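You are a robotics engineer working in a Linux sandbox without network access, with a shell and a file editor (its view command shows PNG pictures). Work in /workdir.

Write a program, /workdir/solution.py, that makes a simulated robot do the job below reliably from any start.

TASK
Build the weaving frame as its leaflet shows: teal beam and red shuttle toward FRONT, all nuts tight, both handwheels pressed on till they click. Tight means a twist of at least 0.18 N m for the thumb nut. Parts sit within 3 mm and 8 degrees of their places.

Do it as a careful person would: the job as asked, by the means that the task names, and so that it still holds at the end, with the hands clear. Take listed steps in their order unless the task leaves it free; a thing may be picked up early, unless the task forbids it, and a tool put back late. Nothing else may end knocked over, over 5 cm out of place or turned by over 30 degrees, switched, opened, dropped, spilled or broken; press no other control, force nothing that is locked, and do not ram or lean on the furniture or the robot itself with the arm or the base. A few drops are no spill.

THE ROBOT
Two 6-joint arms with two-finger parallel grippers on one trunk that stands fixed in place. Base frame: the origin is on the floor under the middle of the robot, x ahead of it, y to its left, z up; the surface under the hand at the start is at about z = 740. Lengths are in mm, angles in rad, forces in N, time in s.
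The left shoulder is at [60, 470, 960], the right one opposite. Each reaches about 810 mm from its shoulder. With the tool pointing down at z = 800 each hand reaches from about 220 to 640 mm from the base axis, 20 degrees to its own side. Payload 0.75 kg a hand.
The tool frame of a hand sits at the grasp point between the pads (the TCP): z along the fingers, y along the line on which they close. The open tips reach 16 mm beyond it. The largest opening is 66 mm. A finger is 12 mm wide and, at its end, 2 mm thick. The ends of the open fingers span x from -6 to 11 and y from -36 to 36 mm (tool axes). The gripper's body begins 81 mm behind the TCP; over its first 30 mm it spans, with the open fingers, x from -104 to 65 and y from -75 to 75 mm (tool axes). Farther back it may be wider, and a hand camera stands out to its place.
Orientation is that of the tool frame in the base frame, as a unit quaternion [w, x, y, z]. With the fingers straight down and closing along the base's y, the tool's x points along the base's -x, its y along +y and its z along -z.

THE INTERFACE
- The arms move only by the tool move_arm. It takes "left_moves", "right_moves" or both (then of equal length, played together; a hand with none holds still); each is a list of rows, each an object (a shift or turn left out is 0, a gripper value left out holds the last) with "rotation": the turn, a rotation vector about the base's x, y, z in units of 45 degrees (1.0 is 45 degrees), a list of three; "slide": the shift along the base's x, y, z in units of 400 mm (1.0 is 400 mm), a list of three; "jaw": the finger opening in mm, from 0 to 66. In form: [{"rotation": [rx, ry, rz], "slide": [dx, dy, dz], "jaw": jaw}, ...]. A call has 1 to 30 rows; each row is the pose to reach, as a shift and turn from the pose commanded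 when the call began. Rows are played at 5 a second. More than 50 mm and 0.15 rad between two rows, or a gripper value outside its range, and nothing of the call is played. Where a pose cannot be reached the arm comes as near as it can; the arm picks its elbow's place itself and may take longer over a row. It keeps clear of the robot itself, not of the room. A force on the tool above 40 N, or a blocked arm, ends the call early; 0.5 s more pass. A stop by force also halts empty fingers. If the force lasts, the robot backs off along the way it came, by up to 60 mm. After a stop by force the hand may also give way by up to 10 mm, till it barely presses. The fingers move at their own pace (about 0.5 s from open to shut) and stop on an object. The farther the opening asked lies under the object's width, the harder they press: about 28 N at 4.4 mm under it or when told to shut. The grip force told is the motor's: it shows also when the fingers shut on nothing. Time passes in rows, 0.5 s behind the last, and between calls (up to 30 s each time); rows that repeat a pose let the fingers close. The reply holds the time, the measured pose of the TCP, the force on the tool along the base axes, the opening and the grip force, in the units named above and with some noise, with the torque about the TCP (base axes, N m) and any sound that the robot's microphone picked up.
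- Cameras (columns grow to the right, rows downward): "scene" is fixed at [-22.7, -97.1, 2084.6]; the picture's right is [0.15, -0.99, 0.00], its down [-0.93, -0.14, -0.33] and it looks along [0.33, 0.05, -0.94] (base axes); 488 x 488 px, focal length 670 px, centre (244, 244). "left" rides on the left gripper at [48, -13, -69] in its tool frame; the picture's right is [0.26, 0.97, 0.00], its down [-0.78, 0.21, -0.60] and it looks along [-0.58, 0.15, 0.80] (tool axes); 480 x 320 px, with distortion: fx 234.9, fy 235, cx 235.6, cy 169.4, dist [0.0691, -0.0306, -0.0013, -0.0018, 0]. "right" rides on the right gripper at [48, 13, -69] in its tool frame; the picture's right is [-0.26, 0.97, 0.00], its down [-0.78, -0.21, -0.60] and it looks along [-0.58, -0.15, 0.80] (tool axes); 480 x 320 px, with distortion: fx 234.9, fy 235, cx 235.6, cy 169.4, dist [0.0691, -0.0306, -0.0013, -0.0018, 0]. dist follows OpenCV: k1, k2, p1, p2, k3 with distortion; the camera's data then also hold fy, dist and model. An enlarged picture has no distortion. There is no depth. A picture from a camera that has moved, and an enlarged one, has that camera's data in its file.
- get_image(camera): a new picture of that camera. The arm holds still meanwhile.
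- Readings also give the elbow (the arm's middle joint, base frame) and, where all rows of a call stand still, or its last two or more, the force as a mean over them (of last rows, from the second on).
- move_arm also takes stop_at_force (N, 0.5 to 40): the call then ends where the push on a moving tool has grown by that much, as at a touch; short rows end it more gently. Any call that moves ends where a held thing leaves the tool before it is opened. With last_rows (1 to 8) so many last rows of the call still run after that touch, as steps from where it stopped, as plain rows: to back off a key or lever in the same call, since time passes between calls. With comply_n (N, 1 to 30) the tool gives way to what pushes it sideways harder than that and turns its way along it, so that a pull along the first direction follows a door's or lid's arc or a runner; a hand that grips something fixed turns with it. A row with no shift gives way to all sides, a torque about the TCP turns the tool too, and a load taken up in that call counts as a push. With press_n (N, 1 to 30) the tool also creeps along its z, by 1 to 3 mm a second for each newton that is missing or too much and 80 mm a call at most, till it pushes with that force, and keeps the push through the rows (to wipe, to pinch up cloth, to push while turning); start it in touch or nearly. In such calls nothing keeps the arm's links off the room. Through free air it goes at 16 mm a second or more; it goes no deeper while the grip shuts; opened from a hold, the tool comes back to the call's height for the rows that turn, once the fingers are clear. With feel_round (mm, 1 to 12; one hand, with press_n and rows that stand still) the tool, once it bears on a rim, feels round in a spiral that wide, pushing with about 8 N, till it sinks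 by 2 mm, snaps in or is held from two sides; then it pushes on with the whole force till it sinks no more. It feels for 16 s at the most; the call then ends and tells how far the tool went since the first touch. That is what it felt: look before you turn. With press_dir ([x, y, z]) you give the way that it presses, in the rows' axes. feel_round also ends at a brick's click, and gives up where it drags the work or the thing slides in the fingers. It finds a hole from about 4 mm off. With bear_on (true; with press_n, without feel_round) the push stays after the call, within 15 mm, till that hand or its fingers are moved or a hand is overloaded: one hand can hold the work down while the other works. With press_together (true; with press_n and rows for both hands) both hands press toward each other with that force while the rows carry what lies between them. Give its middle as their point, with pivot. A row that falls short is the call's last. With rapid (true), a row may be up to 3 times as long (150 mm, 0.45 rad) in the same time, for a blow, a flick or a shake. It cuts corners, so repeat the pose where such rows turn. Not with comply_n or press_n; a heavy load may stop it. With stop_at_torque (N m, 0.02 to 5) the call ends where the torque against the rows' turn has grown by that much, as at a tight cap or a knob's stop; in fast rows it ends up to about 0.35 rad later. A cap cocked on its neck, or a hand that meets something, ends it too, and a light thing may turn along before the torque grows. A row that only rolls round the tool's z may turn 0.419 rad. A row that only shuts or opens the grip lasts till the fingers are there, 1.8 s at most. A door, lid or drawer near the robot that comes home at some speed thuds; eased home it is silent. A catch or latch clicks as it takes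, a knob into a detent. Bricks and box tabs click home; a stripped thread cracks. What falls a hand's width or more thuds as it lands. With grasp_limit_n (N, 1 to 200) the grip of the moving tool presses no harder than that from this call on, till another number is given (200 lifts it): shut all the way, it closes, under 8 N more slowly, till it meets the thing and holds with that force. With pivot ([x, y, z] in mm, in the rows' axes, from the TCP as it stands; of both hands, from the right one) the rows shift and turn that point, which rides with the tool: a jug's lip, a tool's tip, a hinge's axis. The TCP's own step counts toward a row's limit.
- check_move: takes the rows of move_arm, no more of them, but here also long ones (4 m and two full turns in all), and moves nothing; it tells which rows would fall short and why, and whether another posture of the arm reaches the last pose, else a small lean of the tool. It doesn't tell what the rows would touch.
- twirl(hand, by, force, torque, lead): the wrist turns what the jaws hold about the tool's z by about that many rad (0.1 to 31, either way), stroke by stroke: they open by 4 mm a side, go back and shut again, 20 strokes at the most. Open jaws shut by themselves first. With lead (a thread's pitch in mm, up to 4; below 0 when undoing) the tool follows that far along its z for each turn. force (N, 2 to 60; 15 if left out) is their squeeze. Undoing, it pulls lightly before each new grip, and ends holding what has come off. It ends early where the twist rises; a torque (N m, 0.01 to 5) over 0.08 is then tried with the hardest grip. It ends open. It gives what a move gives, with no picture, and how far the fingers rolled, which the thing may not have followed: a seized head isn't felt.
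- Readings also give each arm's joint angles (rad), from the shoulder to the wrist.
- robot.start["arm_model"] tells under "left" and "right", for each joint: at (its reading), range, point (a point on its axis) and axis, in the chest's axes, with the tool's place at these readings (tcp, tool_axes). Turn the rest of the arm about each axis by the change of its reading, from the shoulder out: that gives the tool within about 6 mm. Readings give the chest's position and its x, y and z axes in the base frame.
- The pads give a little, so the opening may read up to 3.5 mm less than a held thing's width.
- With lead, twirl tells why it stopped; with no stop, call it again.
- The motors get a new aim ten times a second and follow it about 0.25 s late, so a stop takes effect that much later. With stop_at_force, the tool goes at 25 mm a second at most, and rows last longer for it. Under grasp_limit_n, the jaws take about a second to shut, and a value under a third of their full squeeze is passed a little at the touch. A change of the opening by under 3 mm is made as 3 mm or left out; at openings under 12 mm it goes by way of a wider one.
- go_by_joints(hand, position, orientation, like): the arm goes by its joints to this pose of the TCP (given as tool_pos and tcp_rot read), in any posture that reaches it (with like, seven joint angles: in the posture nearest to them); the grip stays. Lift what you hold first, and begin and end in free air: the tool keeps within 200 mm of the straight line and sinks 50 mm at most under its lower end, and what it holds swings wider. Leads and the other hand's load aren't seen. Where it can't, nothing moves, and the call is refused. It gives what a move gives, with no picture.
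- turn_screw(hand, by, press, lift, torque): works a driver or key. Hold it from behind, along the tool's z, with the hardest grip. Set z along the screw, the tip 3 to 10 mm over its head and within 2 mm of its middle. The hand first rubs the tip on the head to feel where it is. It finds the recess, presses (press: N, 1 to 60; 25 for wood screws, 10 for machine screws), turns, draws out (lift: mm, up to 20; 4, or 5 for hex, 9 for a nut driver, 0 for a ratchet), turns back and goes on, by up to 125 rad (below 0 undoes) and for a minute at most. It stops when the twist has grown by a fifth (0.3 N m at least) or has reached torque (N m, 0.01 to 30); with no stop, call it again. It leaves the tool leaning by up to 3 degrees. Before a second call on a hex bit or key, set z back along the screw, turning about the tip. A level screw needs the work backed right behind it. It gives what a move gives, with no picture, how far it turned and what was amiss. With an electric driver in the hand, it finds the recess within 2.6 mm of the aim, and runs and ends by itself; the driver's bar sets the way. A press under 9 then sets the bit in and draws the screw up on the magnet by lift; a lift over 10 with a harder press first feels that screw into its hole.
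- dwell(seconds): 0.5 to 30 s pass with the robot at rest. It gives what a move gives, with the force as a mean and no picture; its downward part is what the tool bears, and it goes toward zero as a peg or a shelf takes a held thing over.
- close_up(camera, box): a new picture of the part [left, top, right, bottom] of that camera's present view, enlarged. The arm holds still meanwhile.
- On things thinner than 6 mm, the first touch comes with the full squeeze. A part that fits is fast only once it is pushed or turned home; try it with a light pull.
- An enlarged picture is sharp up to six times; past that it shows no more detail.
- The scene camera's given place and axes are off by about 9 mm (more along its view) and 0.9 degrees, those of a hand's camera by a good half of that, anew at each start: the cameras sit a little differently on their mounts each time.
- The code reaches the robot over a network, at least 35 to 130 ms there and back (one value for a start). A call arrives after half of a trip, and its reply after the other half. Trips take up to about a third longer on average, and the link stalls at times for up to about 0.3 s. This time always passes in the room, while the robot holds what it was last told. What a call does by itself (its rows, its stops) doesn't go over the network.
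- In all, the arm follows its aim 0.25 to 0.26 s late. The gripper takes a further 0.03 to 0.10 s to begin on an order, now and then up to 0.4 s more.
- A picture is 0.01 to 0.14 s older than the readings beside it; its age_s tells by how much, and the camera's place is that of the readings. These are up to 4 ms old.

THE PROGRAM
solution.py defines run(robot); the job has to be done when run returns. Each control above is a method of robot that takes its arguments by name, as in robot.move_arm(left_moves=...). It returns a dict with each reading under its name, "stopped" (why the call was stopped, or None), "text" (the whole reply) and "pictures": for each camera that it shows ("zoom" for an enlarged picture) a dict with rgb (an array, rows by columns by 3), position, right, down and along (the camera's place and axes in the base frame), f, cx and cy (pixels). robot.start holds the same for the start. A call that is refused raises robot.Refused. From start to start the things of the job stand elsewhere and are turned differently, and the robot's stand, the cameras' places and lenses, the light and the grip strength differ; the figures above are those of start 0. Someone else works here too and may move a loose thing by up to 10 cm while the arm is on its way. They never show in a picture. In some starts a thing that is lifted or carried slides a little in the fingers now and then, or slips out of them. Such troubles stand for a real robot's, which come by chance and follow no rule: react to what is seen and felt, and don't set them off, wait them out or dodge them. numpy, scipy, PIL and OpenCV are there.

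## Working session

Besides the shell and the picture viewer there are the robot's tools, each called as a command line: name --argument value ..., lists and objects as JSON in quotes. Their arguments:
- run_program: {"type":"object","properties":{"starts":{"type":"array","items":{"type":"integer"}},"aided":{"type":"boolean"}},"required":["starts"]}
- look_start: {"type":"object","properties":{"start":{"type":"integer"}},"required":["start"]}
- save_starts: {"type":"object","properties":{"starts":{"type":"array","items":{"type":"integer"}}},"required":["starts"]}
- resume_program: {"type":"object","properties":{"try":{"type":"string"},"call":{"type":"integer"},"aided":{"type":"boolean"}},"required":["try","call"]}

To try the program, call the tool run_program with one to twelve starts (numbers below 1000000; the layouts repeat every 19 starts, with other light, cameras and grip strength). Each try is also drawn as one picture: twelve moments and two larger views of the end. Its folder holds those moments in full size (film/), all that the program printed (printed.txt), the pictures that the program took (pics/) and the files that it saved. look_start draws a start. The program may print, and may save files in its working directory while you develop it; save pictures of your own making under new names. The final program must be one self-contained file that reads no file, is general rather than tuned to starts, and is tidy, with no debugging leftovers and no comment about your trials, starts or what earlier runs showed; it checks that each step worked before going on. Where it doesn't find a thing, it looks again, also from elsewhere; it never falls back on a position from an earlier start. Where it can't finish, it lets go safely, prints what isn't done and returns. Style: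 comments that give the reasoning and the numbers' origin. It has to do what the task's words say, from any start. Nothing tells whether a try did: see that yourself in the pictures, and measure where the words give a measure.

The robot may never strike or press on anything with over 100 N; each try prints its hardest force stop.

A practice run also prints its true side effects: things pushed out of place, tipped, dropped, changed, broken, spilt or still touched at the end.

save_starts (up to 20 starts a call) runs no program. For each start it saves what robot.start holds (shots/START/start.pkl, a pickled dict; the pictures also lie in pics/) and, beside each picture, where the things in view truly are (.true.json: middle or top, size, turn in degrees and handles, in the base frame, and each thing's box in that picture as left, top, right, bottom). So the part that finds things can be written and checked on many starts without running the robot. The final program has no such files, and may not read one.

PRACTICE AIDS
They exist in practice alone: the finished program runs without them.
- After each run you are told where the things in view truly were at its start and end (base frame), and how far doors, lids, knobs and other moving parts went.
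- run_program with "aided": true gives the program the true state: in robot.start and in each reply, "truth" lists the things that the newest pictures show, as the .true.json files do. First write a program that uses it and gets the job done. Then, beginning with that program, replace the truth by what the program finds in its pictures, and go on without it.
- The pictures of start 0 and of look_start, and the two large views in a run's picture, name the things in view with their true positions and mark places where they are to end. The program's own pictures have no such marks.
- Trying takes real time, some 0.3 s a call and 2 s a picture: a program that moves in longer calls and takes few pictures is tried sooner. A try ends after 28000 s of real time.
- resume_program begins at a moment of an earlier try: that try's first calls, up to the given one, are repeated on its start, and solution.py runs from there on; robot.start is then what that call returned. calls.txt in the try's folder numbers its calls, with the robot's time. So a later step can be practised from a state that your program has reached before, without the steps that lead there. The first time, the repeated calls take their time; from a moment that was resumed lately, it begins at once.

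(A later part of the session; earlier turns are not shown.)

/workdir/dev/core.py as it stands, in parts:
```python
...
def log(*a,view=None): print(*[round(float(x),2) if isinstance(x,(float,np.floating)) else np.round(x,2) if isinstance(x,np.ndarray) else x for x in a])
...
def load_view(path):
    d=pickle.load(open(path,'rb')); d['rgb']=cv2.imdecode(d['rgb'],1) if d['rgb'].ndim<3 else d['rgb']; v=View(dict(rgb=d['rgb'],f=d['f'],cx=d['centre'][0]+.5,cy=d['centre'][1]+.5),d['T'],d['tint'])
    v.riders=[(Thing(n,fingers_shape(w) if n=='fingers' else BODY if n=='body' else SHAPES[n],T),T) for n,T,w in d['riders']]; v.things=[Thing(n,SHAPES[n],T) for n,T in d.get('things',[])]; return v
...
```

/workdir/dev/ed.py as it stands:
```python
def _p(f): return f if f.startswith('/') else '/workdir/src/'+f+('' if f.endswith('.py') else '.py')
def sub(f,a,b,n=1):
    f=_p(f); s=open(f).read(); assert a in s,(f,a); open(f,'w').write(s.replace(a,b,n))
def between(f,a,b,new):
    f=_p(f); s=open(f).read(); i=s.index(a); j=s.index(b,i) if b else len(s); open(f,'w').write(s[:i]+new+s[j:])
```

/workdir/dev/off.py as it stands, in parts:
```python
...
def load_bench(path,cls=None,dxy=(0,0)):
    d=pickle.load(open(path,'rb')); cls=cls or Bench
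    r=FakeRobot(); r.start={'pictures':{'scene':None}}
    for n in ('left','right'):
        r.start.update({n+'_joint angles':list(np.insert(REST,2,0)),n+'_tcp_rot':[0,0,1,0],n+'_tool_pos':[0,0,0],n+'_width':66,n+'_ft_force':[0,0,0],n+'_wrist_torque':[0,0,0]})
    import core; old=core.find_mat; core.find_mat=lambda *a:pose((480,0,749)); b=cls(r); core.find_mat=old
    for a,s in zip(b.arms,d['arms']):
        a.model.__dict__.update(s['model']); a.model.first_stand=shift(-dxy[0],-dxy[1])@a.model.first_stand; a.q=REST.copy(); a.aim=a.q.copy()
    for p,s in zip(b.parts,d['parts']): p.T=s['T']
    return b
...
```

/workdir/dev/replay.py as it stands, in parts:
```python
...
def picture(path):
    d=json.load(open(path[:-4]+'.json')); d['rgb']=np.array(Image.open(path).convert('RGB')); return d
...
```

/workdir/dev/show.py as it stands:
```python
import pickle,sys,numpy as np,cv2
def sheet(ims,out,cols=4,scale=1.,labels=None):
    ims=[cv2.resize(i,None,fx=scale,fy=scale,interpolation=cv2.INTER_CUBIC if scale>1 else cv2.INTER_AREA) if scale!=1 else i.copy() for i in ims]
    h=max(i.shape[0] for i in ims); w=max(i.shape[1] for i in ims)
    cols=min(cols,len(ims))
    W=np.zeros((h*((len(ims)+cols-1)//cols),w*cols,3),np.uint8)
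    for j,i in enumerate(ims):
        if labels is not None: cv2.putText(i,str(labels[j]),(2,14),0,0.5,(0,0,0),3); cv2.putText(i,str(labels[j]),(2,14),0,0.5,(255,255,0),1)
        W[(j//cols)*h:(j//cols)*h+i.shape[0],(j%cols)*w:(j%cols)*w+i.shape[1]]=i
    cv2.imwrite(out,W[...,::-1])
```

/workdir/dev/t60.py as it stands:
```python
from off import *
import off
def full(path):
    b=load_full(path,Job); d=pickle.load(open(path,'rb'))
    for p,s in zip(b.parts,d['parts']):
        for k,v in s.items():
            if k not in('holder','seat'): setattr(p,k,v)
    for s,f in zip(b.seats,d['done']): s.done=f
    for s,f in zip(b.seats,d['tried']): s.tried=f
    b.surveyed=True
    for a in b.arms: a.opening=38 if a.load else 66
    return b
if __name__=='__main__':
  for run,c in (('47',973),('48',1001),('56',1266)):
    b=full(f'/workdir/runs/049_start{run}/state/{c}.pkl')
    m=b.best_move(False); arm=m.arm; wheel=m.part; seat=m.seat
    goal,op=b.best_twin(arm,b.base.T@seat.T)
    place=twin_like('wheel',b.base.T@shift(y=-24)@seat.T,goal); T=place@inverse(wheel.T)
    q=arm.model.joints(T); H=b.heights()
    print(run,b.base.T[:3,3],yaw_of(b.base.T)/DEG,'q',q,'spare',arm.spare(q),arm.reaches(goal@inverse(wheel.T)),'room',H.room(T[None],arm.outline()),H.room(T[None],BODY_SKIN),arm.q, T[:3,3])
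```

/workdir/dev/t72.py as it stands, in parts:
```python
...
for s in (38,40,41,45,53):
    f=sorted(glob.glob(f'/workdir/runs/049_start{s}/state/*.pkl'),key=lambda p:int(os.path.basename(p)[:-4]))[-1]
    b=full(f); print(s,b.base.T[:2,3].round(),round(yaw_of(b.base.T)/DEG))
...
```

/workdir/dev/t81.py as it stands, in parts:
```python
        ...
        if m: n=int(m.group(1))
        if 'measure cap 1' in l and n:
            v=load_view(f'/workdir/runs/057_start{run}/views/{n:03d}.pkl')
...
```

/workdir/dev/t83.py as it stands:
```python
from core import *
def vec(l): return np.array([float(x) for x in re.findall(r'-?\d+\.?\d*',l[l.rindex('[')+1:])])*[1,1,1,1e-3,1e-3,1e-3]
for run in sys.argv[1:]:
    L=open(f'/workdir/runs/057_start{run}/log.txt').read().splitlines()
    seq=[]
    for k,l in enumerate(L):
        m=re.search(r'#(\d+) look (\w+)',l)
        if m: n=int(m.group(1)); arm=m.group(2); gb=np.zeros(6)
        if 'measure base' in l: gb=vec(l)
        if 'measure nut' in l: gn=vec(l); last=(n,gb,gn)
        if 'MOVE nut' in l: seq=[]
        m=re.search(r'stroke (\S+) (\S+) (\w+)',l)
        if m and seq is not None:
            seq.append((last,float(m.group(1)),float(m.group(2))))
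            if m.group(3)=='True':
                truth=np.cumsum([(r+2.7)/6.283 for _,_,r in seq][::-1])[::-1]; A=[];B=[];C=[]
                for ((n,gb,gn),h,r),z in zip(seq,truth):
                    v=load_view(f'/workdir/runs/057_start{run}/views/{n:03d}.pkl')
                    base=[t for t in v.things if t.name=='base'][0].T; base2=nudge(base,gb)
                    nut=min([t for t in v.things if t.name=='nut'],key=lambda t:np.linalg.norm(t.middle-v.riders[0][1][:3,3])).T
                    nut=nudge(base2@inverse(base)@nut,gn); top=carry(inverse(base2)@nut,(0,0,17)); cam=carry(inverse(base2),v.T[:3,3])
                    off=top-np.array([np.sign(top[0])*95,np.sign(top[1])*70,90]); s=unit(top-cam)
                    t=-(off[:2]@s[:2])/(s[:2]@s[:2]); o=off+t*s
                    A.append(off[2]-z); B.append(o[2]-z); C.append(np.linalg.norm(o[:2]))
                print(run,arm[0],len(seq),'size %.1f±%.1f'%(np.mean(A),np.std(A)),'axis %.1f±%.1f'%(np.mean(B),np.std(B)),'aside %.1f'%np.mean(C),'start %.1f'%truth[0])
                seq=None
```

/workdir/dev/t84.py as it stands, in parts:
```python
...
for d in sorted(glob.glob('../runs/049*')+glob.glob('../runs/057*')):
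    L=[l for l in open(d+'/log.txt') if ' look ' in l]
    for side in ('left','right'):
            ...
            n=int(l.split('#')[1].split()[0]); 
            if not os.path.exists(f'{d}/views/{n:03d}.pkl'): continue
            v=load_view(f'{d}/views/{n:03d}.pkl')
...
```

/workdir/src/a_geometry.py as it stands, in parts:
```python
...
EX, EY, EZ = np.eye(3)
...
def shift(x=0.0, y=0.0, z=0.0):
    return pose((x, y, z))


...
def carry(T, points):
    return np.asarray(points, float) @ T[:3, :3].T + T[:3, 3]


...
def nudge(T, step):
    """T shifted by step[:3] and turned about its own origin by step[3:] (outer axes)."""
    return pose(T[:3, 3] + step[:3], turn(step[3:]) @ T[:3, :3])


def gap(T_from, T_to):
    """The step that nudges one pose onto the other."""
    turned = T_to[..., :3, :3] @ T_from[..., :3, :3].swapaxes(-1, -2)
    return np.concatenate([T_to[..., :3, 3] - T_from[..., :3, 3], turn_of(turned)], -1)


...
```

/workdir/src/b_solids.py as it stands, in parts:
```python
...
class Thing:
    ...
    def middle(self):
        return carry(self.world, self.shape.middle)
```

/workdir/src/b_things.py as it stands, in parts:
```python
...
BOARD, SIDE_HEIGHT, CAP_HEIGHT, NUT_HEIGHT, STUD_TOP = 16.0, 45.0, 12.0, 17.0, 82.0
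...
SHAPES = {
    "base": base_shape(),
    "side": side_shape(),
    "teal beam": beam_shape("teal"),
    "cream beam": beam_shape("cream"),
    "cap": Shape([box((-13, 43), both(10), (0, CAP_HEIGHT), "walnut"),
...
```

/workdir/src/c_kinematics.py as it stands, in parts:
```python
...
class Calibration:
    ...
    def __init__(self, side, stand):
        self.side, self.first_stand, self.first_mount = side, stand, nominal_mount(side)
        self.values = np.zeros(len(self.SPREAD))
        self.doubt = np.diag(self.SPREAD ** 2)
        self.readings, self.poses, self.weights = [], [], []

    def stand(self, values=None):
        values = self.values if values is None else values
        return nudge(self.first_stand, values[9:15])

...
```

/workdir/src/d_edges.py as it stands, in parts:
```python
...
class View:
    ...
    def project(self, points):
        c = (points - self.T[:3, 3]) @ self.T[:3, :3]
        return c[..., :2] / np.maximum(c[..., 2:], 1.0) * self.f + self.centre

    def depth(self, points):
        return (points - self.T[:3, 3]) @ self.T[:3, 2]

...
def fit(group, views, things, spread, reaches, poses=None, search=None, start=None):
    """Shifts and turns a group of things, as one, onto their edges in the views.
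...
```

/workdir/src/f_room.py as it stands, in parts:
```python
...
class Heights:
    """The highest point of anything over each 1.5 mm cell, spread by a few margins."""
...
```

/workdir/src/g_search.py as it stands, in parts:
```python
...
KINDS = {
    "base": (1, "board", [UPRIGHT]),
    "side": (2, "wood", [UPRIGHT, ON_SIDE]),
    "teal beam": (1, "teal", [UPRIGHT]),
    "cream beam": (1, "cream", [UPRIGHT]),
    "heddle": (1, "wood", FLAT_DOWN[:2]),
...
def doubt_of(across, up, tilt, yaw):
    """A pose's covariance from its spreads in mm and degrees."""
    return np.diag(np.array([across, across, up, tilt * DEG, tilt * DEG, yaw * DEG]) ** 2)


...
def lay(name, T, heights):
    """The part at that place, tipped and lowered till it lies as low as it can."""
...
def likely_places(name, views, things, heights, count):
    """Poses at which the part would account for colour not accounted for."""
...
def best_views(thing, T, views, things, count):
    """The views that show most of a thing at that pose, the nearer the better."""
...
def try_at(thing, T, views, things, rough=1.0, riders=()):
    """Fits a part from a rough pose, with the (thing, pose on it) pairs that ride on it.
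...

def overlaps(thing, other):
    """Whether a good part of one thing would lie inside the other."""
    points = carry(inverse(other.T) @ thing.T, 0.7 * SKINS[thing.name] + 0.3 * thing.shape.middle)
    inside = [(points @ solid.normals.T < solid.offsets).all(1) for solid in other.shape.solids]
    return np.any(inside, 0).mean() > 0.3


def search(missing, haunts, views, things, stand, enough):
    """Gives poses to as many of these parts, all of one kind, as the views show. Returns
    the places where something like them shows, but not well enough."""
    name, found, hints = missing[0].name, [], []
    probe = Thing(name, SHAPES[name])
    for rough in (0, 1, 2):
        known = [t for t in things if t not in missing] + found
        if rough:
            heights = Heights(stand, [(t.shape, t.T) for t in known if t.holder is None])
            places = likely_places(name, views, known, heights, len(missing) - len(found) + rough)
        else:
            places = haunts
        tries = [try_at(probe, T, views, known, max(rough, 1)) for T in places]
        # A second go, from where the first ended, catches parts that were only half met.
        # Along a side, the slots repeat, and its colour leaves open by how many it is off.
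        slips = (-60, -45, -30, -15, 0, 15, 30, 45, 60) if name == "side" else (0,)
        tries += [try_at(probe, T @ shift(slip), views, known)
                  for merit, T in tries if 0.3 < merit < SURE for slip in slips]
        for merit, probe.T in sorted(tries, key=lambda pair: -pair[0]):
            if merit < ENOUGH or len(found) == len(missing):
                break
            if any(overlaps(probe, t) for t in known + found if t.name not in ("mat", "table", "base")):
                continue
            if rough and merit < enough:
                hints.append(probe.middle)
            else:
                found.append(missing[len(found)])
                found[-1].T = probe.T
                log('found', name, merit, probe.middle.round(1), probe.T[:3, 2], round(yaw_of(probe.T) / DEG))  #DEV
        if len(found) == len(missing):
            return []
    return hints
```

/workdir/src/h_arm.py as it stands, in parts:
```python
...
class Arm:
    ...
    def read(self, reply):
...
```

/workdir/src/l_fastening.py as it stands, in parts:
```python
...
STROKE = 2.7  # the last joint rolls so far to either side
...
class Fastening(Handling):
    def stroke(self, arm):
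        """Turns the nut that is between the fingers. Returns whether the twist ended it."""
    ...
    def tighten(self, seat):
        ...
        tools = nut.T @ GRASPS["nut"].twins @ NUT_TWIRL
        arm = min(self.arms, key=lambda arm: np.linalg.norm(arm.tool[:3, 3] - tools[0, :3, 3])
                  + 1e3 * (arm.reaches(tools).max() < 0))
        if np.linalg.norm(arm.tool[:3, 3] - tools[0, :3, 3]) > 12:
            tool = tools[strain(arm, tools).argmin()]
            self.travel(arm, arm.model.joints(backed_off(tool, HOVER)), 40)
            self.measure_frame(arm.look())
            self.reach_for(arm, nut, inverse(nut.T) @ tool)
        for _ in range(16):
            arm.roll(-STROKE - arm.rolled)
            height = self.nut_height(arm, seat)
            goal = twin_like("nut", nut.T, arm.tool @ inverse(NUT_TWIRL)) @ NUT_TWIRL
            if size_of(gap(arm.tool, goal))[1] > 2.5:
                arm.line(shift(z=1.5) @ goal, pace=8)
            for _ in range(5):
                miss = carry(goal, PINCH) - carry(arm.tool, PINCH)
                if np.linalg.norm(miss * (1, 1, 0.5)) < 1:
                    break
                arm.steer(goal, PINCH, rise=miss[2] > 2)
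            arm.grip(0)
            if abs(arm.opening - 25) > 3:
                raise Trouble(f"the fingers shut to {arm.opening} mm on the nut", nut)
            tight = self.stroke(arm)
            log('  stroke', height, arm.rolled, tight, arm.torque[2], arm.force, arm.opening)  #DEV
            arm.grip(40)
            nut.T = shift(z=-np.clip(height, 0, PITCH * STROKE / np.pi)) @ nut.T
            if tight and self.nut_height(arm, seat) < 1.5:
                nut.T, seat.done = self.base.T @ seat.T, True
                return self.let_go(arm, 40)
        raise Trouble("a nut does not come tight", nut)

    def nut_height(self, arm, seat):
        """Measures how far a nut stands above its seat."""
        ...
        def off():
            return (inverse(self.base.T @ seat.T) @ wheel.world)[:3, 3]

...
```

```bash
cd /workdir/dev; cat > /tmp/x.py <<'E'
from ed import *
sub('l_fastening','''        for _ in range(16):
            arm.roll(-STROKE - arm.rolled)''','''        stops = 0
        for _ in range(16):
            arm.roll(-STROKE - arm.rolled)''')
sub('l_fastening','''            tight = self.stroke(arm)
            log('  stroke', height, arm.rolled, tight,''','''            stops = stops + 1 if self.stroke(arm) else 0
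            log('  stroke', height, arm.rolled, stops,''')
sub('l_fastening','''            if tight and self.nut_height(arm, seat) < 1.5:
''','''            # Gleaming brass may look too near; then it is enough that it will not turn again.
            if stops > 1 and arm.rolled < 1 - STROKE or stops and self.nut_height(arm, seat) < 1.5:
''')
sub('g_search','''def overlaps(thing, other):''','''CAP_WAYS = np.array([shift(15, 0, 6) @ ends @ roll @ shift(-15, 0, -6)
                     for ends in (pose(), HALF_TURN) for roll in KINDS["cap"][2]])


def way_round(cap, T, views, things, heights, loyalty):
    """A cap is nearly a plain block, and easily taken to lie otherwise than it does. Fits it
    all eight ways round, each as it would lie. Another way than at T has to show better by so
    much. Returns the agreement and the pose."""
    laid = [lay("cap", way, heights) for way in T @ CAP_WAYS]
    # On its stud, a cap is lower than the height map allows.
    starts = [T] + [way if abs(low[2, 3] - way[2, 3]) > 15 else low for way, low in zip(T @ CAP_WAYS, laid)]
    fits = [fit([cap], views, things, doubt_of(2.5, 1.5, 3, 4), (6.0, 3.0, 1.5), [start]) for start in starts]
    best = np.argmax([merit - loyalty * (k > 1) for k, (_, _, merit) in enumerate(fits)])
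    log('  ways', np.array([merit for _, _, merit in fits]), best, gap(T, fits[best][0][0])[:3])  #DEV
    return fits[best][2], fits[best][0][0]


def overlaps(thing, other):''')
E
PYTHONPATH=. python /tmp/x.py
cat > t86.py <<'E'
from core import *
import core
for run in sys.argv[1:]:
    d=glob.glob(f'/workdir/runs/0[45][79]_start{run}')[0]
    L=open(d+'/log.txt').read().splitlines()
    st=sorted(glob.glob(d+'/state/*.pkl'))[0]; m=pickle.load(open(st,'rb'))['arms'][0]['model']; stand=nudge(m['first_stand'],m['values'][9:15])
    n=None; cnt=0
    for k,l in enumerate(L):
        m=re.search(r'#(\d+) look',l)
        if m: n=int(m.group(1))
        if 'measure cap 1' in l and n and cnt<16:
            v=load_view(f'{d}/views/{n:03d}.pkl')
            if any(t.name=='cap' for t,T in v.riders): continue
            c=[(np.linalg.norm(v.project(t.middle)-(240,85)),t) for t in v.things if t.name=='cap' and v.depth(t.middle)>0]
            if not c: continue
            t=min(c,key=lambda p:p[0])[1]
            g=np.array([float(x) for x in re.findall(r'-?\d+\.?\d*',l[l.rindex('[')+1:])])*[1,1,1,1e-3,1e-3,1e-3]
            t.T=nudge(t.T,g)
            H=Heights(stand,[(x.shape,x.T) for x in v.things if x is not t and x.name!='table'])
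            t0=time.time(); out=[]; core.log=lambda *a,**k: out.append(a)
            way_round(t,t.T,[v],v.things,H,.15); a=out[0]; cnt+=1
            print(run,n,'seat' if t.middle[2]>55 else '    ',' '.join(f'{100*x:3.0f}' for x in a[1]),a[2] if a[2]>1 else '',a[3].round() if abs(a[3]).max()>1.5 else '')
            n=None
E
(python t86.py 61 63 65 66 67 68 > /tmp/a.txt & python t86.py 69 73 74 75 > /tmp/b.txt; wait); cat /tmp/a.txt /tmp/b.txt
```

```text
61 50       94  90  15  28  80  59  32  16  43  
61 54 seat  83  74  37  25  69  38  33  31  55  
61 55       92  88  35  12  57  57  10  25  38  
61 60 seat  78  66  26  29  61  54  24  36  35  
61 61       96  96  38  17  76  49  19  24  43  
61 65 seat  90  52  18  30  52  68  27  26  49  
61 66       76  74  26  22  58  49  28  27  42  
61 69       98  97  33  33  69  52  46  32  48  
61 70      102 106  17  21  64  51  34   0  51  
61 73      109 110  60  30  36  15  27  48   7  
61 74      105 105  35  23  95  70  12  55  56  
61 78 seat  83  77  19  41  72  33  34  12  49  
61 178 seat  79  79  53  22  57  64  34  39  61  
63 50      102 102  23  30  86  64   8  11  58  
63 54 seat  66  62  18  28  50  33  39  21  42  
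63 55      100 101  32  33  95  68  41  42  72  
63 59 seat  73  42  33  23  56  53  25  29  41  
63 66       76  78  16  15  69  39  23  22  20  
63 70 seat  88  87  14  27  74  21  15  20  56  
63 74       89  78  13  21  65  50  23  21  50  
63 77       96  99  31  32  62  58  32  35  47  
63 78       98 105  17  18  66  59  48  10  64  
63 81      106 105  42  29  32  17  28  40   9  
63 82      106 106  19  35 106  71  29   2  78  
63 86 seat  94  88  33  43  67  43  33  22  67  
63 202 seat  22  22   0  -2  25  19   0   0  26  
65 49      102 101  42  27  91  61  35  42  68  
65 53 seat  60  57  29  36  55  47  39  26  39  
65 54      106 106  44  55 109  76  58  45  72  
65 58 seat  60  57  36  45  36  55  28  29  28  
65 59       91  92  19  42  58  63  31  24  33  
65 63 seat  73  43  29  29  48  43  24  28  34  
65 71       90  88  19  30  68  63  26  20  64  
65 74       99  98  27  21  61  49  26  37  51  
65 75       93  94  47  31  80  62  49  34  71  
65 78       90  91  28  27  81  56  15  46  54  
65 79      105 104  35   1 103  71  18  43  77  
65 83 seat  71  78  29  26  65  64  34  13  60  [-0.  0.  2.]
65 170 seat  70  70  23  42  55  47  26  36  52  
66 47       98  98  33  24  79  68  10  34  46  
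66 51 seat  78  67  26  20  71  28  10  26  52  
66 52       98  96  34  10  92  68  12  22  54  
66 56 seat  65  57  13   8  65  16   5  12  38  
66 57       95  95  19  18  89  65  33  25  58  
66 61 seat  68  69  42  42  52   9  27  15  35  [ 3. -2.  5.]
66 62       70  64   9  13  51  32   5   7  23  
66 66 seat  75  73  29  15  53  66  19  39  58  
67 53       94  93  15  34  86  65  24  16  66  
67 63 seat  83  81   2   8  67  22   2   8  25  
67 64      102 100  30  36  73  70  48  16  64  
67 68 seat  65  38   7  29  22  32  26  22  27  
67 69       89  90  14  28  84  47  24  13  48  
67 73 seat  55  47  10  22  32  39  11  18  23  
67 80       80  79  29  13  83  40  23   9  49  
67 83       97  98  18  48 102  67  37  16  66  
67 84       82  90  30  19  87  69  15  28  72  
67 87       91  90  21  52  78  45  36  28  55  
67 88       87  88  48  20  62  53  29  34  47  
67 91      100 100  32   1  90  70   5  31  68  
67 92       95  91  20  30  74  42   8  29  53  
67 96 seat  68  46  21   9  48  32  19  19  29  
68 55       87  90  24  13  75  55  12  26  44  [-2.  1.  4.]
69 41      103 102  16  49  97  66  39  11  68  
69 45 seat  66  54  38  20  49  25  28  16  30  
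69 46      100  99  23  12  91  55  12  13  54  
69 68 seat  70  69  32  10  37  59   5  39  45  
69 72       78  72  28  18  67  57  20  29  45  
69 75       98 102  35  36  73  51  37  42  54  
69 76       92  95  18  11  60  53  15  44  58  
69 80 seat  75  10  15   3  65  -4  -0  14  48  [ 0.  0. -2.]
69 84       49  68  35  37 102  45  38  24  54 4 [  3.   2. -22.]
69 86       54  84  27  13  80  58  23  37  55  [  0.  -1. -11.]
69 87       59  59  10  30  76  42  28  30  52 4 [  2.   1. -19.]
69 89       59  60  18  32  79  38  19  24  54 4 [  2.   0. -18.]
69 106       81  81  40  23 104  56  27  26  54 4 [ -4. -11.   0.]
69 107       82  79  32  20  85  66  16  21  46  
69 111 seat  82  86  39  32  88  52  29  54  61  
69 206 seat  76  76  54  20  48  59  35  31  61  
73 83       97 100  12  45  77  52  45   8  52  
73 87 seat  75  60  16   8  61  31   7  22  38  [-2.  0.  0.]
73 88       89  89  32  19  70  57   1  28  53  
73 93 seat  82  80  24  30  66  20  33  17  45  [-0. -2. -1.]
73 112       68  63  15  25  50  51  24  15  45  
73 115      101 101  42  30  62  57  40  35  60  
73 116       94  93  37  30  67  50  40  29  50  
73 120 seat  67  68  21  24  63  59  26  15  45  [1. 0. 2.]
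73 124       44  44  37  31  30  50  46  36  25  
73 126       37  37  26  12  24  29  29  28  16  [-1. -0.  2.]
73 127       52  51  37  27  32  49  29  46  29  
73 128       13  33  22  21  16  42  23  22  24  [-2.  1.  3.]
73 130       37  31  34  23  21  29  24  38  18  
73 131       50  66  44  33  37  63  39  49  31  [0. 0. 2.]
73 135        6   3  -2  -2  -1  -3   8  -2  -7  
73 137        2  -0  -5   9   2   8   6  -4   1  
74 56       -2  -4 -13  -6 -14  -6  -9  -7 -17  
74 58       -3  -0 -14 -15 -13  -6 -10 -12 -15  
74 59       -6  -1  -7 -11 -12  -3 -13 -11 -15  
74 60       72  71   9  14  60  41  24   9  38  
74 64 seat  80  69  25  24  59  37  25  24  46  
74 65       85  86   7  16  65  53  16   4  51  
74 68       95  96  48  31  63  55  49  29  57  
74 69       72  70  31  15  47  45  42  19  46  
74 73 seat  71  69  15   8  46  57   7  22  41  
74 74       78  75  33  11  97  46  16  29  58 4 [ -1.  -1. -13.]
74 77       94  94  25  35 107  70  43  24  71  
74 78       74  39  39  28 105  36  42  59  65 4 [ -2.   0. -12.]
74 81       55  57  47  46  95  58  50  33  61 4 [  1. -12.   0.]
74 82       67  66  17  34  80  49  43  23  51  
74 85       90  76  29   8  78  43   4  12  45  
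74 86       97  86  35  34  89  70  48  49  62  
75 39       95  86   0  37  96  61  18  31  58  
75 43 seat  63  56  13  19  45  27  11  18  29  
75 44      101 101  15  16  70  12   5  14  42  
75 46       14  19  -5  -7  -3   2  -9 -10  -7  [0. 0. 2.]
75 47       19  10   2   9   7  10  -6  -7   5  
75 55       97  96  29  48  96  57  48   7  54  
75 59 seat  70  56  17  21  60  38  20  10  48  
75 63       82  84  31  40  72  49  27  25  50  
75 67 seat  73  74  23   5  57  23  16  25  52  
75 68       93  93   4   5  83  53   2  26  55  
75 71      104 104  18  49  93  63  38  23  64  
75 72      107 106  44  26 106  75  18  45  78  
75 76 seat  79  72  35  26  85  37  26  28  67  
75 174 seat  75  75  41  12  61  61  33  38  59  
```

```bash
cd /workdir/dev; cat > /tmp/x.py <<'E'
from ed import *
between('g_search','def way_round(','def overlaps(','''def way_round(cap, T, views, things, heights, loyalty):
    """A cap is nearly a plain block, and easily taken to lie otherwise than it does; but each
    way round, it rests at another height and tilt. Fits it so in all eight. Another way than
    at T has to show better by so much. Returns the agreement and the pose."""
    up = T[:3, np.abs(T[2, :3]).argmax()]
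    level = nudge(T @ pose(CAP_MIDDLE), np.r_[0, 0, 0, np.cross(up * np.sign(up[2]), EZ)])
    fits = []
    for way in level @ CAP_WAYS @ pose(-CAP_MIDDLE):
        poses = [lay("cap", way, heights)]
        poses, _, merit = fit([cap], views, things, doubt_of(4, 0.05, 0.05, 4), (8.0, 3.0, 1.5), poses)
        fits.append((merit, poses[0]))
    best = np.argmax([merit - loyalty * (k > 0) for k, (merit, _) in enumerate(fits)])
    log('  ways', np.array([merit for merit, _ in fits]), best, gap(T, fits[best][1])[:3], T[2, 2])  #DEV
    return fits[best]


''')
sub('g_search','''CAP_WAYS = np.array([shift(15, 0, 6) @ ends @ roll @ shift(-15, 0, -6)
                     for ends in (pose(), HALF_TURN) for roll in KINDS["cap"][2]])''','''CAP_MIDDLE = np.array([15, 0, CAP_HEIGHT / 2])  # of its block, without the tongue
CAP_WAYS = np.array([ends @ roll for ends in (pose(), HALF_TURN) for roll in KINDS["cap"][2]])''')
E
PYTHONPATH=. python /tmp/x.py
sed -i "s/            H=Heights/            if t.middle[2]>55: continue\n            H=Heights/; s/print(run,n,'seat' if t.middle\[2\]>55 else '    ',/print(run,n,f'{a[4]:+.0f}',/; s/a\[2\] if a\[2\]>1/a[2] if a[2]>0/" t86.py
(python t86.py 61 63 65 66 67 68 > /tmp/a.txt & python t86.py 69 73 74 75 > /tmp/b.txt; wait); cat /tmp/a.txt /tmp/b.txt | cut -c1-62 | pr -2 -t -w 130
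```

```text
61 50 +1  86   9  20  82  50  20  24  54			 69 86 -1  79  35  19  61  55  19  42  42  [  0.  -1. -10.]
61 55 +1  60  32  17  65  56  17  32  42  [0. 3. 2.]		 69 87 -1  60  14  30  65  44  24  14  45  [-0.	 0. -5.]
61 61 +1  76  20  19  49  46  19  20  35  [ 2.	1. -1.]		 69 89 -1  60  22  16  63  42  19  11  46  [-0. -1. -4.]
61 66 -0  71  30  22  51  33  30  27  33			 69 106 +0  80	35  22 102  52	18  26	54 3 [ -4. -11.	  1.]
61 69 -0 102  35  27  71  50  25  35  55			 69 107 +0  82	30  32	89  67	15  23	49
61 70 -0 101  14  21  60  54  36   7  53			 73 83 +1  96  27  40  53  49  38  10  33
61 73 +1 103  42  37  35  11  27  35  19			 73 88 +1  79  31  21  66  47  20  40  45
61 74 +1 105  46  12  64  58  23  52  55			 73 112 +0  66	13  24	50  50	23  28	46
63 50 +1 103  14  22  74  56  31  43  43			 73 115 +0 101	47  29	65  57	38  30	61
63 55 +1  99  38  41  95  63  39  39  73			 73 116 +0 107	30  27	68  54	29  21	52
63 66 +1  86  14  16  32  28  22  14  24			 73 124 -0  42	36  31	32  45	38  29	29  [ 0. -0.  2.]
63 74 -0  78  11  20  55  43  26  17  40			 73 126 -0  37	38  27	25  28	33  43	18  [-1. -1.  2.]
63 77 -0  96  31  28  61  51  32  29  53			 73 127 -0  69	34  29	52  67	39  42	46
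63 78 -0 102  18  17  64  60  36   9  61			 73 128 -0  33	21  28	17  40	21  29	22  [-2.  2.  2.]
63 81 +1  97  31  16  32  14  20  26   4  [-0.	2.  1.]		 73 130 -0  32	34  28	22  27	26  38	17  [-0. -1.  2.]
63 82 +1 106  35  27  81  56  24  38  63			 73 131 -0  52	28  33	38  52	35  38	30  [0. 2. 1.]
65 49 +1 100  29  20  48  50  30  33  30			 73 135 +0   3	-4  -3	-3  -4	 3   1	-5  [ 2.  0. -2.]
65 54 +1 105  32   1 105  69   8  38  69			 73 137 +0   2	 0   9	-1   6	 7  -3	13
65 59 +1  87  10  23  38  55  23  20  30			 73 138 +0   9	 4  11	 5   5	10   0	10  [-4.  1. -3.]
65 71 +0  79  30  27  61  46  27  39  47			 73 139 +1  66	11   3	27  33	 7  21	33
65 74 -0  96   9  19  63  47  19  12  50			 74 56 +1  -2  -5 -13 -14  -6  -7  -7 -16
65 75 -0  92  30  27  79  59  42  13  67			 74 58 +1  -0 -13 -14 -12  -6 -10 -13 -14
65 78 +1  91  27  16  73  44  12  29  47			 74 59 +1  -5 -14 -12 -12  -2 -12 -12 -16
65 79 +1 106  19  27  88  73  21  54  74			 74 60 +1  67	4   6  45  33  22   1  20
66 47 +1  93  37  15  72  62  10  38  44			 74 65 +0  78  13  12  60  48  24   7  48
66 52 +1  98  26   9  94  52  11  25  56			 74 68 +0  95  27  12  58  55  42  19  54
66 57 +1  75  18   9  50  44  25  18  22			 74 69 +0  76  27  14  40  40  32   5  41
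66 62 +1  69  15  14  44  26   9   9  20			 74 74 -1  59  25   6  97  41  12  27  49 3 [ -0.  -1. -13.]
67 53 +1  95  19  29  60  52  21  42  60			 74 77 -1  70  12  13 105  50  50  20  59 3 [ -2.   0. -12.]
67 64 +1  97  20  52  70  61  55  21  58			 74 78 -1  38  41  28 101  23  41  46  15 3 [ -2.   1. -11.]
67 69 +1  74  16  19  24  50  26  14  22			 74 81 +0  59  22  37  91  57  29  18  61 3 [  1. -12.	 0.]
67 80 -1  76  25   8  50  41  17   8  49			 74 82 +0  47	3  22  67  34  37  14  38 3 [  1. -13.	 1.]
67 83 -1 100  31  18  65  63  48  32  60			 74 85 +1  59  24   8  78  39	5  11  34 3 [ 0. -1. 14.]
67 84 -1  82  28  20  77  51   2  23  45			 74 86 +1  65  32  32  87  48  21  35  63 3 [-0. -1. 13.]
67 87 +0  95  18  46  74  43  17  21  48			 74 91 -1  76  29  12  73  41  34  22  35
67 88 -0  95  36  20  66  52  25  29  45			 74 94 -1  94  33  19  77  60  14  30  45
67 91 +1 102  19  14  80  61  11  31  55			 75 39 +1  83  18  34  93  55  37  14  56  [-1.	 0.  3.]
67 92 +1  79  21  26  39  32   7  21  29			 75 44 +1  97  16  11  68  10	7  16  42
68 55 +1  89  24  15  75  49  13  28  44  [-3.	1.  5.]		 75 46 +1  13  -5  -6  -1   3  -6  -9	0
69 41 +1 101  17  37  98  60  50  26  66			 75 47 +1   7  -5  -7  -7   9  -8 -10  -8
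69 46 +1  76  35  17  66  59  17  33  36  [1. 0. 2.]		 75 55 +1  92  29  36  92  54  39  19  51
69 72 -0  67  25  23  55  48  23  36  42			 75 63 +1  84  15  17  67  50  24  16  42
69 75 -0  96  35  39  70  50  32  38  51			 75 68 +1  88  14   5  78  44	3  29  62
69 76 -0  93  18  18  57  53   7  42  52			 75 71 +1 101  18  32  79  50  36  21  53
69 84 -1  60  22  29  63  42  23  12  53  [ -1.	  1. -10.]	 75 72 +1 106  17  24  75  52  53  32  66
```

```bash
cd /workdir/dev; cat > /tmp/x.py <<'E'
from ed import *
between('g_search','def way_round(','def overlaps(','''def way_round(cap, T, views, things, heights, loyalty):
    """A cap is nearly a plain block, and easily taken to lie otherwise than it does; but each
    way round, it rests at another height and tilt. Fits it so in all eight. Another way than
    at T has to show better by so much. Returns the agreement and the pose."""
    views = best_views(cap, T, views, things, 4)
    if not views:
        return 0.0, T
    up = T[:3, np.abs(T[2, :3]).argmax()]
    level = nudge(T @ pose(CAP_MIDDLE), np.r_[0, 0, 0, np.cross(up * np.sign(up[2]), EZ)])
    sight, fits = level[:3, 3] - views[0].T[:3, 3], []
    for way in level @ CAP_WAYS @ pose(-CAP_MIDDLE):
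        # It sinks along the line of sight, and so keeps its place in the picture.
        sunk = (carry(lay("cap", way, heights), CAP_MIDDLE) - level[:3, 3])[2]
        poses = [lay("cap", pose(sight * np.clip(sunk, -20, 8) / sight[2]) @ way, heights)]
        poses, _, merit = fit([cap], views, things, doubt_of(4, 0.05, 0.05, 4), (8.0, 3.0, 1.5), poses)
        fits.append((merit, poses[0]))
    best = np.argmax([merit - loyalty * (k > 0) for k, (merit, _) in enumerate(fits)])
    log('  ways', np.array([merit for merit, _ in fits]), best, gap(T, fits[best][1])[:3], T[2, 2])  #DEV
    return fits[best]


''')
between('g_search','''    for rough in (0, 1, 2):
        known''','''        tries = [try_at(probe, T, views, known, max''','''    for rough in (0, 1, 2):
        known = [t for t in things if t not in missing] + found
        heights = Heights(stand, [(t.shape, t.T) for t in known if t.holder is None])
        count = len(missing) - len(found) + rough
        places = likely_places(name, views, known, heights, count) if rough else haunts
''')
sub('g_search','''            if rough and merit < enough:
''','''            if rough and name == "cap":
                resting = way_round(probe, probe.T, views, known, heights, 0.0)
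                merit, probe.T = resting if resting[0] > merit - 0.15 else (merit - 0.1, probe.T)
            if rough and merit < enough:
''')
E
PYTHONPATH=. python /tmp/x.py
python - <<'E'
s=open('/workdir/dev/off.py').read()
s=s.replace("    import core; old=core.find_mat; core.find_mat=lambda *a:pose((480,0,749)); b=cls(r); core.find_mat=old\n","    b=cls(r)\n")
open('/workdir/dev/off.py','w').write(s)
E
cat > t87.py <<'E'
from t60 import *
import core
for run in sys.argv[1:]:
    d=glob.glob(f'/workdir/runs/0[45][79]_start{run}')[0]
    st=sorted(int(os.path.basename(p)[:-4]) for p in glob.glob(d+'/state/*.pkl'))[0]
    b=full(f'{d}/state/{st}.pkl')
    old=[p.T for p in b.parts if p.name=='cap']
    vs=[load_view(f'{d}/views/{n:03d}.pkl') for n in list(range(2,9))+list(range(10,17))]
    miss=[p for p in b.parts if p.name=='cap']
    for p in miss: p.T=None
    t=time.time(); out=[]
    core.log=lambda *a,**k: out.append(a)
    h=search(miss,[],vs,b.things,b.arms[0].model.stand(),0.7)
    print(run,round(time.time()-t),'s hints',np.round(h).tolist())
    for a in out:
        if a[0]=='  ways': print('     ',' '.join(f'{100*x:3.0f}' for x in a[1]),a[2],a[3].round(),end='')
        else:
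            o=min(old,key=lambda T:np.linalg.norm(carry(T,SHAPES['cap'].middle)-a[3])) if old[0] is not None else pose()
            print(f'  found {a[2]:.2f}',a[3].round(),f'up {a[4][2]:+.2f} old {o[2,2]:+.2f}',(carry(o,SHAPES['cap'].middle)-a[3]).round())
    print()
E
(python t87.py 61 63 65 66 67 68 > /tmp/a.txt & python t87.py 69 73 74 75 38 39 > /tmp/b.txt; wait); cat /tmp/a.txt /tmp/b.txt | grep -v '^$'
```

```text
61 9 s hints []
       77  44  49  54  41  43  41  39 0 [ 1.  0. -1.]  found 0.95 [162. 344.   8.] up +0.95 old +0.95 [-0.  0.  0.]
      104  26  41  78  57  35  31  57 0 [-0. -0.  1.]  found 1.04 [-120.  395.    2.] up +0.00 old +0.01 [ 0.  0. -1.]
       59  29  25  61  58  33  17  36 3 [ 2.  1. 11.]  found 0.92 [-29. 293.   9.] up +0.98 old +0.98 [-0.  0.  0.]
       90  15  20  79  51  28  22  57 0 [-0.  1. -0.]  found 0.90 [ -4. 357.   6.] up +0.96 old +0.95 [ 0. -1. -0.]
63 9 s hints []
       99  26  24  60  48  31  34  37 0 [-0.  1.  0.]  found 0.99 [ 24. 303.   8.] up +0.99 old +0.99 [ 0. -0. -0.]
      109  41  46  82  45  45  49  60 0 [-0. -0.  1.]  found 1.09 [131. 307.  11.] up +1.00 old +1.00 [ 0.  0. -0.]
       95  30  25  69  52  34  28  54 0 [ 0. -0.  0.]  found 0.95 [ 10. 386.   1.] up -0.00 old -0.01 [-0.  0. -0.]
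       82  40  44  60  28  41  33  35 0 [-0. -0.  1.]  found 0.82 [-122.  379.   -1.] up +0.99 old +0.99 [ 0.  0. -1.]
65 9 s hints []
      103  22  35  54  43  35  26  36 0 [ 0.  0. -0.]  found 1.03 [ 17. 341.  11.] up +1.00 old +1.00 [-0. -0. -1.]
       96  32  37  69  52  29  27  46 0 [-0. -0.  1.]  found 0.96 [142. 270.  11.] up +1.00 old +1.00 [ 0.  0. -1.]
       95  25  31  75  52  32  30  54 0 [-0.  0.  0.]  found 0.95 [-59. 279.  11.] up +1.00 old +1.00 [ 0.  0. -0.]
       88  23  32  64  55  26  29  56 0 [-0. -0.  1.]  found 0.88 [125. 384.   1.] up +0.00 old +0.02 [ 0.  0. -0.]
66 18 s hints [[5.0, 379.0, -1.0], [5.0, 379.0, -1.0], [5.0, 379.0, -1.0], [5.0, 379.0, -1.0], [5.0, 379.0, -1.0], [5.0, 379.0, -1.0], [5.0, 379.0, -1.0], [5.0, 379.0, -1.0], [5.0, 379.0, -1.0], [5.0, 379.0, -1.0], [5.0, 379.0, -1.0], [5.0, 379.0, -1.0], [5.0, 379.0, -1.0], [5.0, 379.0, -1.0], [5.0, 379.0, -1.0], [5.0, 379.0, -1.0]]
      103  27  20  76  39   9  18  59 0 [-0.  0.  0.]  found 1.03 [ 25. 307.  11.] up +1.00 old +1.00 [ 0. -0. -0.]
      100  27  24  67  21  42  27  47 0 [-0.  0. -0.]  found 1.00 [157. 299.  10.] up +1.00 old +1.00 [ 0. -0. -0.]
       84  16  26  60  47  35  23  43 0 [-1.  1. -0.]  found 0.84 [-54. 283.  11.] up +1.00 old +0.99 [ 1. -0. -2.]
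       63  10   2  48  31   6  11  20 0 [ 0. -0.  1.]       63  10   2  47  31   6  12  20 0 [ 0. -0.  1.]       63  10   1  48  31   6  13  20 0 [ 0. -0.  1.]       63  10   2  48  31   6  12  20 0 [ 0. -0.  1.]       48   1  10  63  20  12   6  31 3 [ -2.  -0. -11.]       47   1  10  63  20  11   6  31 3 [ -2.  -0. -11.]       48   2  10  63  20  12   6  31 3 [ -2.  -0. -11.]       47   1  10  63  20  14   6  31 3 [ -2.  -0. -11.]       63   9   2  48  31   6  12  20 0 [ 0. -0.  1.]       63   9   2  48  31   6  11  20 0 [ 0. -0.  1.]       63  10   2  47  31   6  13  20 0 [ 0. -0.  1.]       63   9   2  48  31   6  11  20 0 [ 0. -0.  1.]       48   1  10  63  20  13   6  31 3 [ -2.  -0. -11.]       47   2  10  63  20  12   6  31 3 [ -2.  -0. -11.]       47   0  10  63  20  12   6  31 3 [ -2.  -0. -11.]       48   0  10  63  20  13   6  31 3 [ -2.  -0. -11.]
67 10 s hints []
      102  44  43  58  38  28  25  37 0 [ 0. -1.  1.]  found 1.02 [-90. 353.   8.] up +0.99 old +0.98 [ 0.  1. -1.]
       89  19  23  26  45  25  35  26 0 [ 1. -0. -1.]  found 0.89 [172. 276.   5.] up +0.96 old +0.95 [-1.  0.  0.]
       95  31  53  74  47  52  45  46 0 [-0. -0.  0.]  found 0.95 [ 57. 396.  -0.] up -1.00 old -1.00 [ 0.  0. -0.]
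       99  25  23  63  46  14  25  44 0 [-0.  0. -0.]  found 0.99 [ 98. 293.  10.] up +1.00 old +1.00 [-0. -0. -0.]
68 10 s hints []
      101  37  42  68  46  32  33  44 0 [0. 0. 0.]  found 1.01 [ 94. 390.  -1.] up +0.99 old +0.99 [-0.  0. -0.]
       97  46  31  53  29  32  37  35 0 [-0. -0.  0.]  found 0.97 [157. 293.  10.] up +1.00 old +1.00 [ 0.  0. -1.]
       63  21  15  78  32   7  20  45 3 [-2. -1. 16.]  found 0.84 [-41. 300.   6.] up +0.99 old +0.99 [ 0. -0.  0.]
       60  28  31  63  45  27  15  44 3 [-0.  2. 13.]  found 0.77 [-128.  329.    4.] up +0.98 old +0.98 [ 0. -0.  0.]
69 20 s hints [[-71.0, 328.0, 24.0], [-69.0, 327.0, 19.0], [-69.0, 328.0, 16.0], [-69.0, 329.0, 14.0], [-68.0, 332.0, 10.0], [-69.0, 330.0, 12.0], [-70.0, 328.0, 20.0], [-70.0, 328.0, 17.0], [-70.0, 327.0, 17.0], [-69.0, 329.0, 18.0], [-70.0, 331.0, 10.0], [-68.0, 332.0, 10.0], [-69.0, 327.0, 19.0], [-71.0, 328.0, 23.0], [-69.0, 327.0, 19.0], [-69.0, 328.0, 16.0], [-69.0, 328.0, 16.0], [-68.0, 332.0, 10.0], [-70.0, 331.0, 21.0], [-68.0, 332.0, 9.0], [-70.0, 332.0, 14.0], [-70.0, 331.0, 10.0], [-70.0, 331.0, 10.0]]
      104  42  37  85  33  43  40  58 0 [ 0. -0.  0.]  found 1.04 [151. 332.  11.] up +1.00 old +1.00 [ 0.  0. -0.]
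      100  40  35  74  56  26  42  57 0 [-0. -0.  1.]  found 1.00 [ 64. 386.   1.] up +0.00 old +0.02 [ 0.  0. -0.]
       77  23  12  54  38  20  26  45 0 [ 0. -0.  3.]  found 0.77 [ 42. 300.   9.] up +0.99 old +0.98 [ 0. -0. -1.]
       42  24  25  43  34  21  20  26 3 [  2.   6. -23.]       43  27  33  49  37  18  23  40 3 [-3.  4.  1.]       45  26  23  44  27  18  24  34 0 [ 1.  4. -9.]       43  26  18  44  27  22  22  30 3 [-2.  1.  6.]       51  29  25  53  37  22  21  28 3 [  4.   4. -20.]       37  25  26  48  36  23  20  38 3 [-3.  1.  8.]       35  18  24  32  37  24  21  33 4 [ -2. -25.  -7.]       19  25  22  27  21  30  29  16 5 [ -0. -28.   3.]       13  26  32  25  30  37  33  15 5 [  0. -27.   1.]       35  16  23  32  36  24  20  32 4 [ -2. -26.  -5.]       31  18  26  40  34  22  18  35 3 [  2.  -1. -18.]       35  22  16  27  42  25  26  52 7 [  2. -26. -21.]       53  23  21  42  37  19  23  32 0 [ -3.   8. -10.]       42  18  25  43  34  21  19  27 3 [  2.   6. -22.]       54  26  34  41  35  19  19  39 0 [ -2.   7. -10.]       53  25  25  41  28  22  23  30 0 [ 2.  5. -9.]       43  24  27  44  27  23  23  30 3 [-2.  3.  3.]       42  30  25  53  30  23  22  28 3 [  4.   4. -20.]       34  18  24  36  33  27  19  34 3 [  4.  -0. -19.]       35  21  17  27  41  25  27  44 7 [  2. -26. -21.]       37  21  37  27  43  29  25  41 4 [ -2. -27.  -6.]       36  19  26  40  33  23  25  35 3 [  2.  -0. -20.]       35  30  22  36  40  26  19  36 4 [ -4. -28.  -4.]
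73 15 s hints [[62.0, 289.0, 11.0], [63.0, 290.0, 16.0], [91.0, 292.0, 22.0], [-206.0, -114.0, 2.0], [-206.0, -120.0, 1.0], [-206.0, -124.0, 1.0], [-206.0, -129.0, 1.0]]
       97  21  28  65  42  31  21  31 0 [-0.  0.  0.]Traceback (most recent call last):
  File "/workdir/dev/t87.py", line 18, in <module>
    o=min(old,key=lambda T:np.linalg.norm(carry(T,SHAPES['cap'].middle)-a[3])) if old[0] is not None else pose()
      ~~~^^^^^^^^^^^^^^^^^^^^^^^^^^^^^^^^^^^^^^^^^^^^^^^^^^^^^^^^^^^^^^^^^^^^^
  File "/workdir/dev/t87.py", line 18, in <lambda>
    o=min(old,key=lambda T:np.linalg.norm(carry(T,SHAPES['cap'].middle)-a[3])) if old[0] is not None else pose()
                                          ~~~~~^^^^^^^^^^^^^^^^^^^^^^^^
  File "/workdir/src/a_geometry.py", line 53, in carry
    return np.asarray(points, float) @ T[:3, :3].T + T[:3, 3]
                                       ~^^^^^^^^
TypeError: 'NoneType' object is not subscriptable
```

```bash
cd /workdir/dev; sed -n 52,70p ../src/b_things.py; cat zp.py; python zp.py 057 68:3 at=-60,310,5 r=110 raw; cp ../pics/a.png ../pics/b.png;  python zp.py 057 69:3 at=-60,310,5 r=110 raw; python - <<'E'
import cv2,numpy as np
a=cv2.imread('/workdir/pics/b.png');b=cv2.imread('/workdir/pics/a.png');h=min(len(a),len(b))
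cv2.imwrite('/workdir/pics/a.png',np.concatenate([a[:h],b[:h]],1))
E
```

```text
    return [box((x + a, x + b), (y + c, y + d), (0, top), "wood") for a, b, c, d, top in (
        (-26, 26, 9, 15, 12), (-26, 26, -15, -9, 12), (20.6, 26, -9, 9, 12), (-26, -20.6, -9, 9, 12),
        (-20.6, 20.6, -9, 9, 3))]


def mat_shape():
    """The mat with the holders that are fixed on it."""
    solids = [box(both(MAT_HALF[0]), both(MAT_HALF[1]), (TABLE_Z, 0), "mat"),
              box((-65, 155), (277, 283), (0, 8), "wood"),
              box((-65, 155), (324, 338), (0, 8), "wood")]
    solids += cradle_solids(-134, -150) + cradle_solids(-134, -220)
    solids += [box((-92, 167), (y - 7, y + 7), (0, 24), "wood") for y in (-177, -315)]
    return Shape(solids)


SHAPES = {
    "base": base_shape(),
    "side": side_shape(),
    "teal beam": beam_shape("teal"),
# zp.py prefix start:n ... at=x,y,z (base frame) : crops round a point of the frame
from core import *
pre=sys.argv[1]; items=[a.split(':') for a in sys.argv[2:] if ':' in a]
opt=dict(a.split('=') for a in sys.argv if '=' in a); r=int(opt.get('r',45)); z=int(opt.get('z',4)); ims=[]; labels=[]
for s,n in items:
    v=load_view(f'/workdir/runs/{pre}_start{s}/views/{int(n):03d}.pkl'); g=min(2,110/np.median(v.rgb)) if np.median(v.rgb)<110 else 1
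    base=[t for t in v.things if t.name=='base'][0]
    u,w=np.clip(np.rint(v.project(carry(base.T,eval(opt['at'])))).astype(int),r,(480-r,320-r))
    raw=cv2.resize(np.clip(v.rgb*g,0,255).astype(np.uint8),None,fx=z,fy=z,interpolation=cv2.INTER_CUBIC)
    for im in (raw,overlay(v,v.things,sc=z,gain=g))[:1 if 'raw' in sys.argv else 2]: ims.append(im[(w-r)*z:(w+r)*z,(u-r)*z:(u+r)*z]); labels.append(f'{s}:{n}')
sheet(ims,'/workdir/pics/a.png',cols=max(1,int(1500/(2*r*z))),labels=labels)Traceback (most recent call last):
  File "/workdir/dev/zp.py", line 7, in <module>
    base=[t for t in v.things if t.name=='base'][0]
         ~~~~~~~~~~~~~~~~~~~~~~~~~~~~~~~~~~~~~~~^^^
IndexError: list index out of range
Traceback (most recent call last):
  File "/workdir/dev/zp.py", line 7, in <module>
    base=[t for t in v.things if t.name=='base'][0]
         ~~~~~~~~~~~~~~~~~~~~~~~~~~~~~~~~~~~~~~~^^^
IndexError: list index out of range
```

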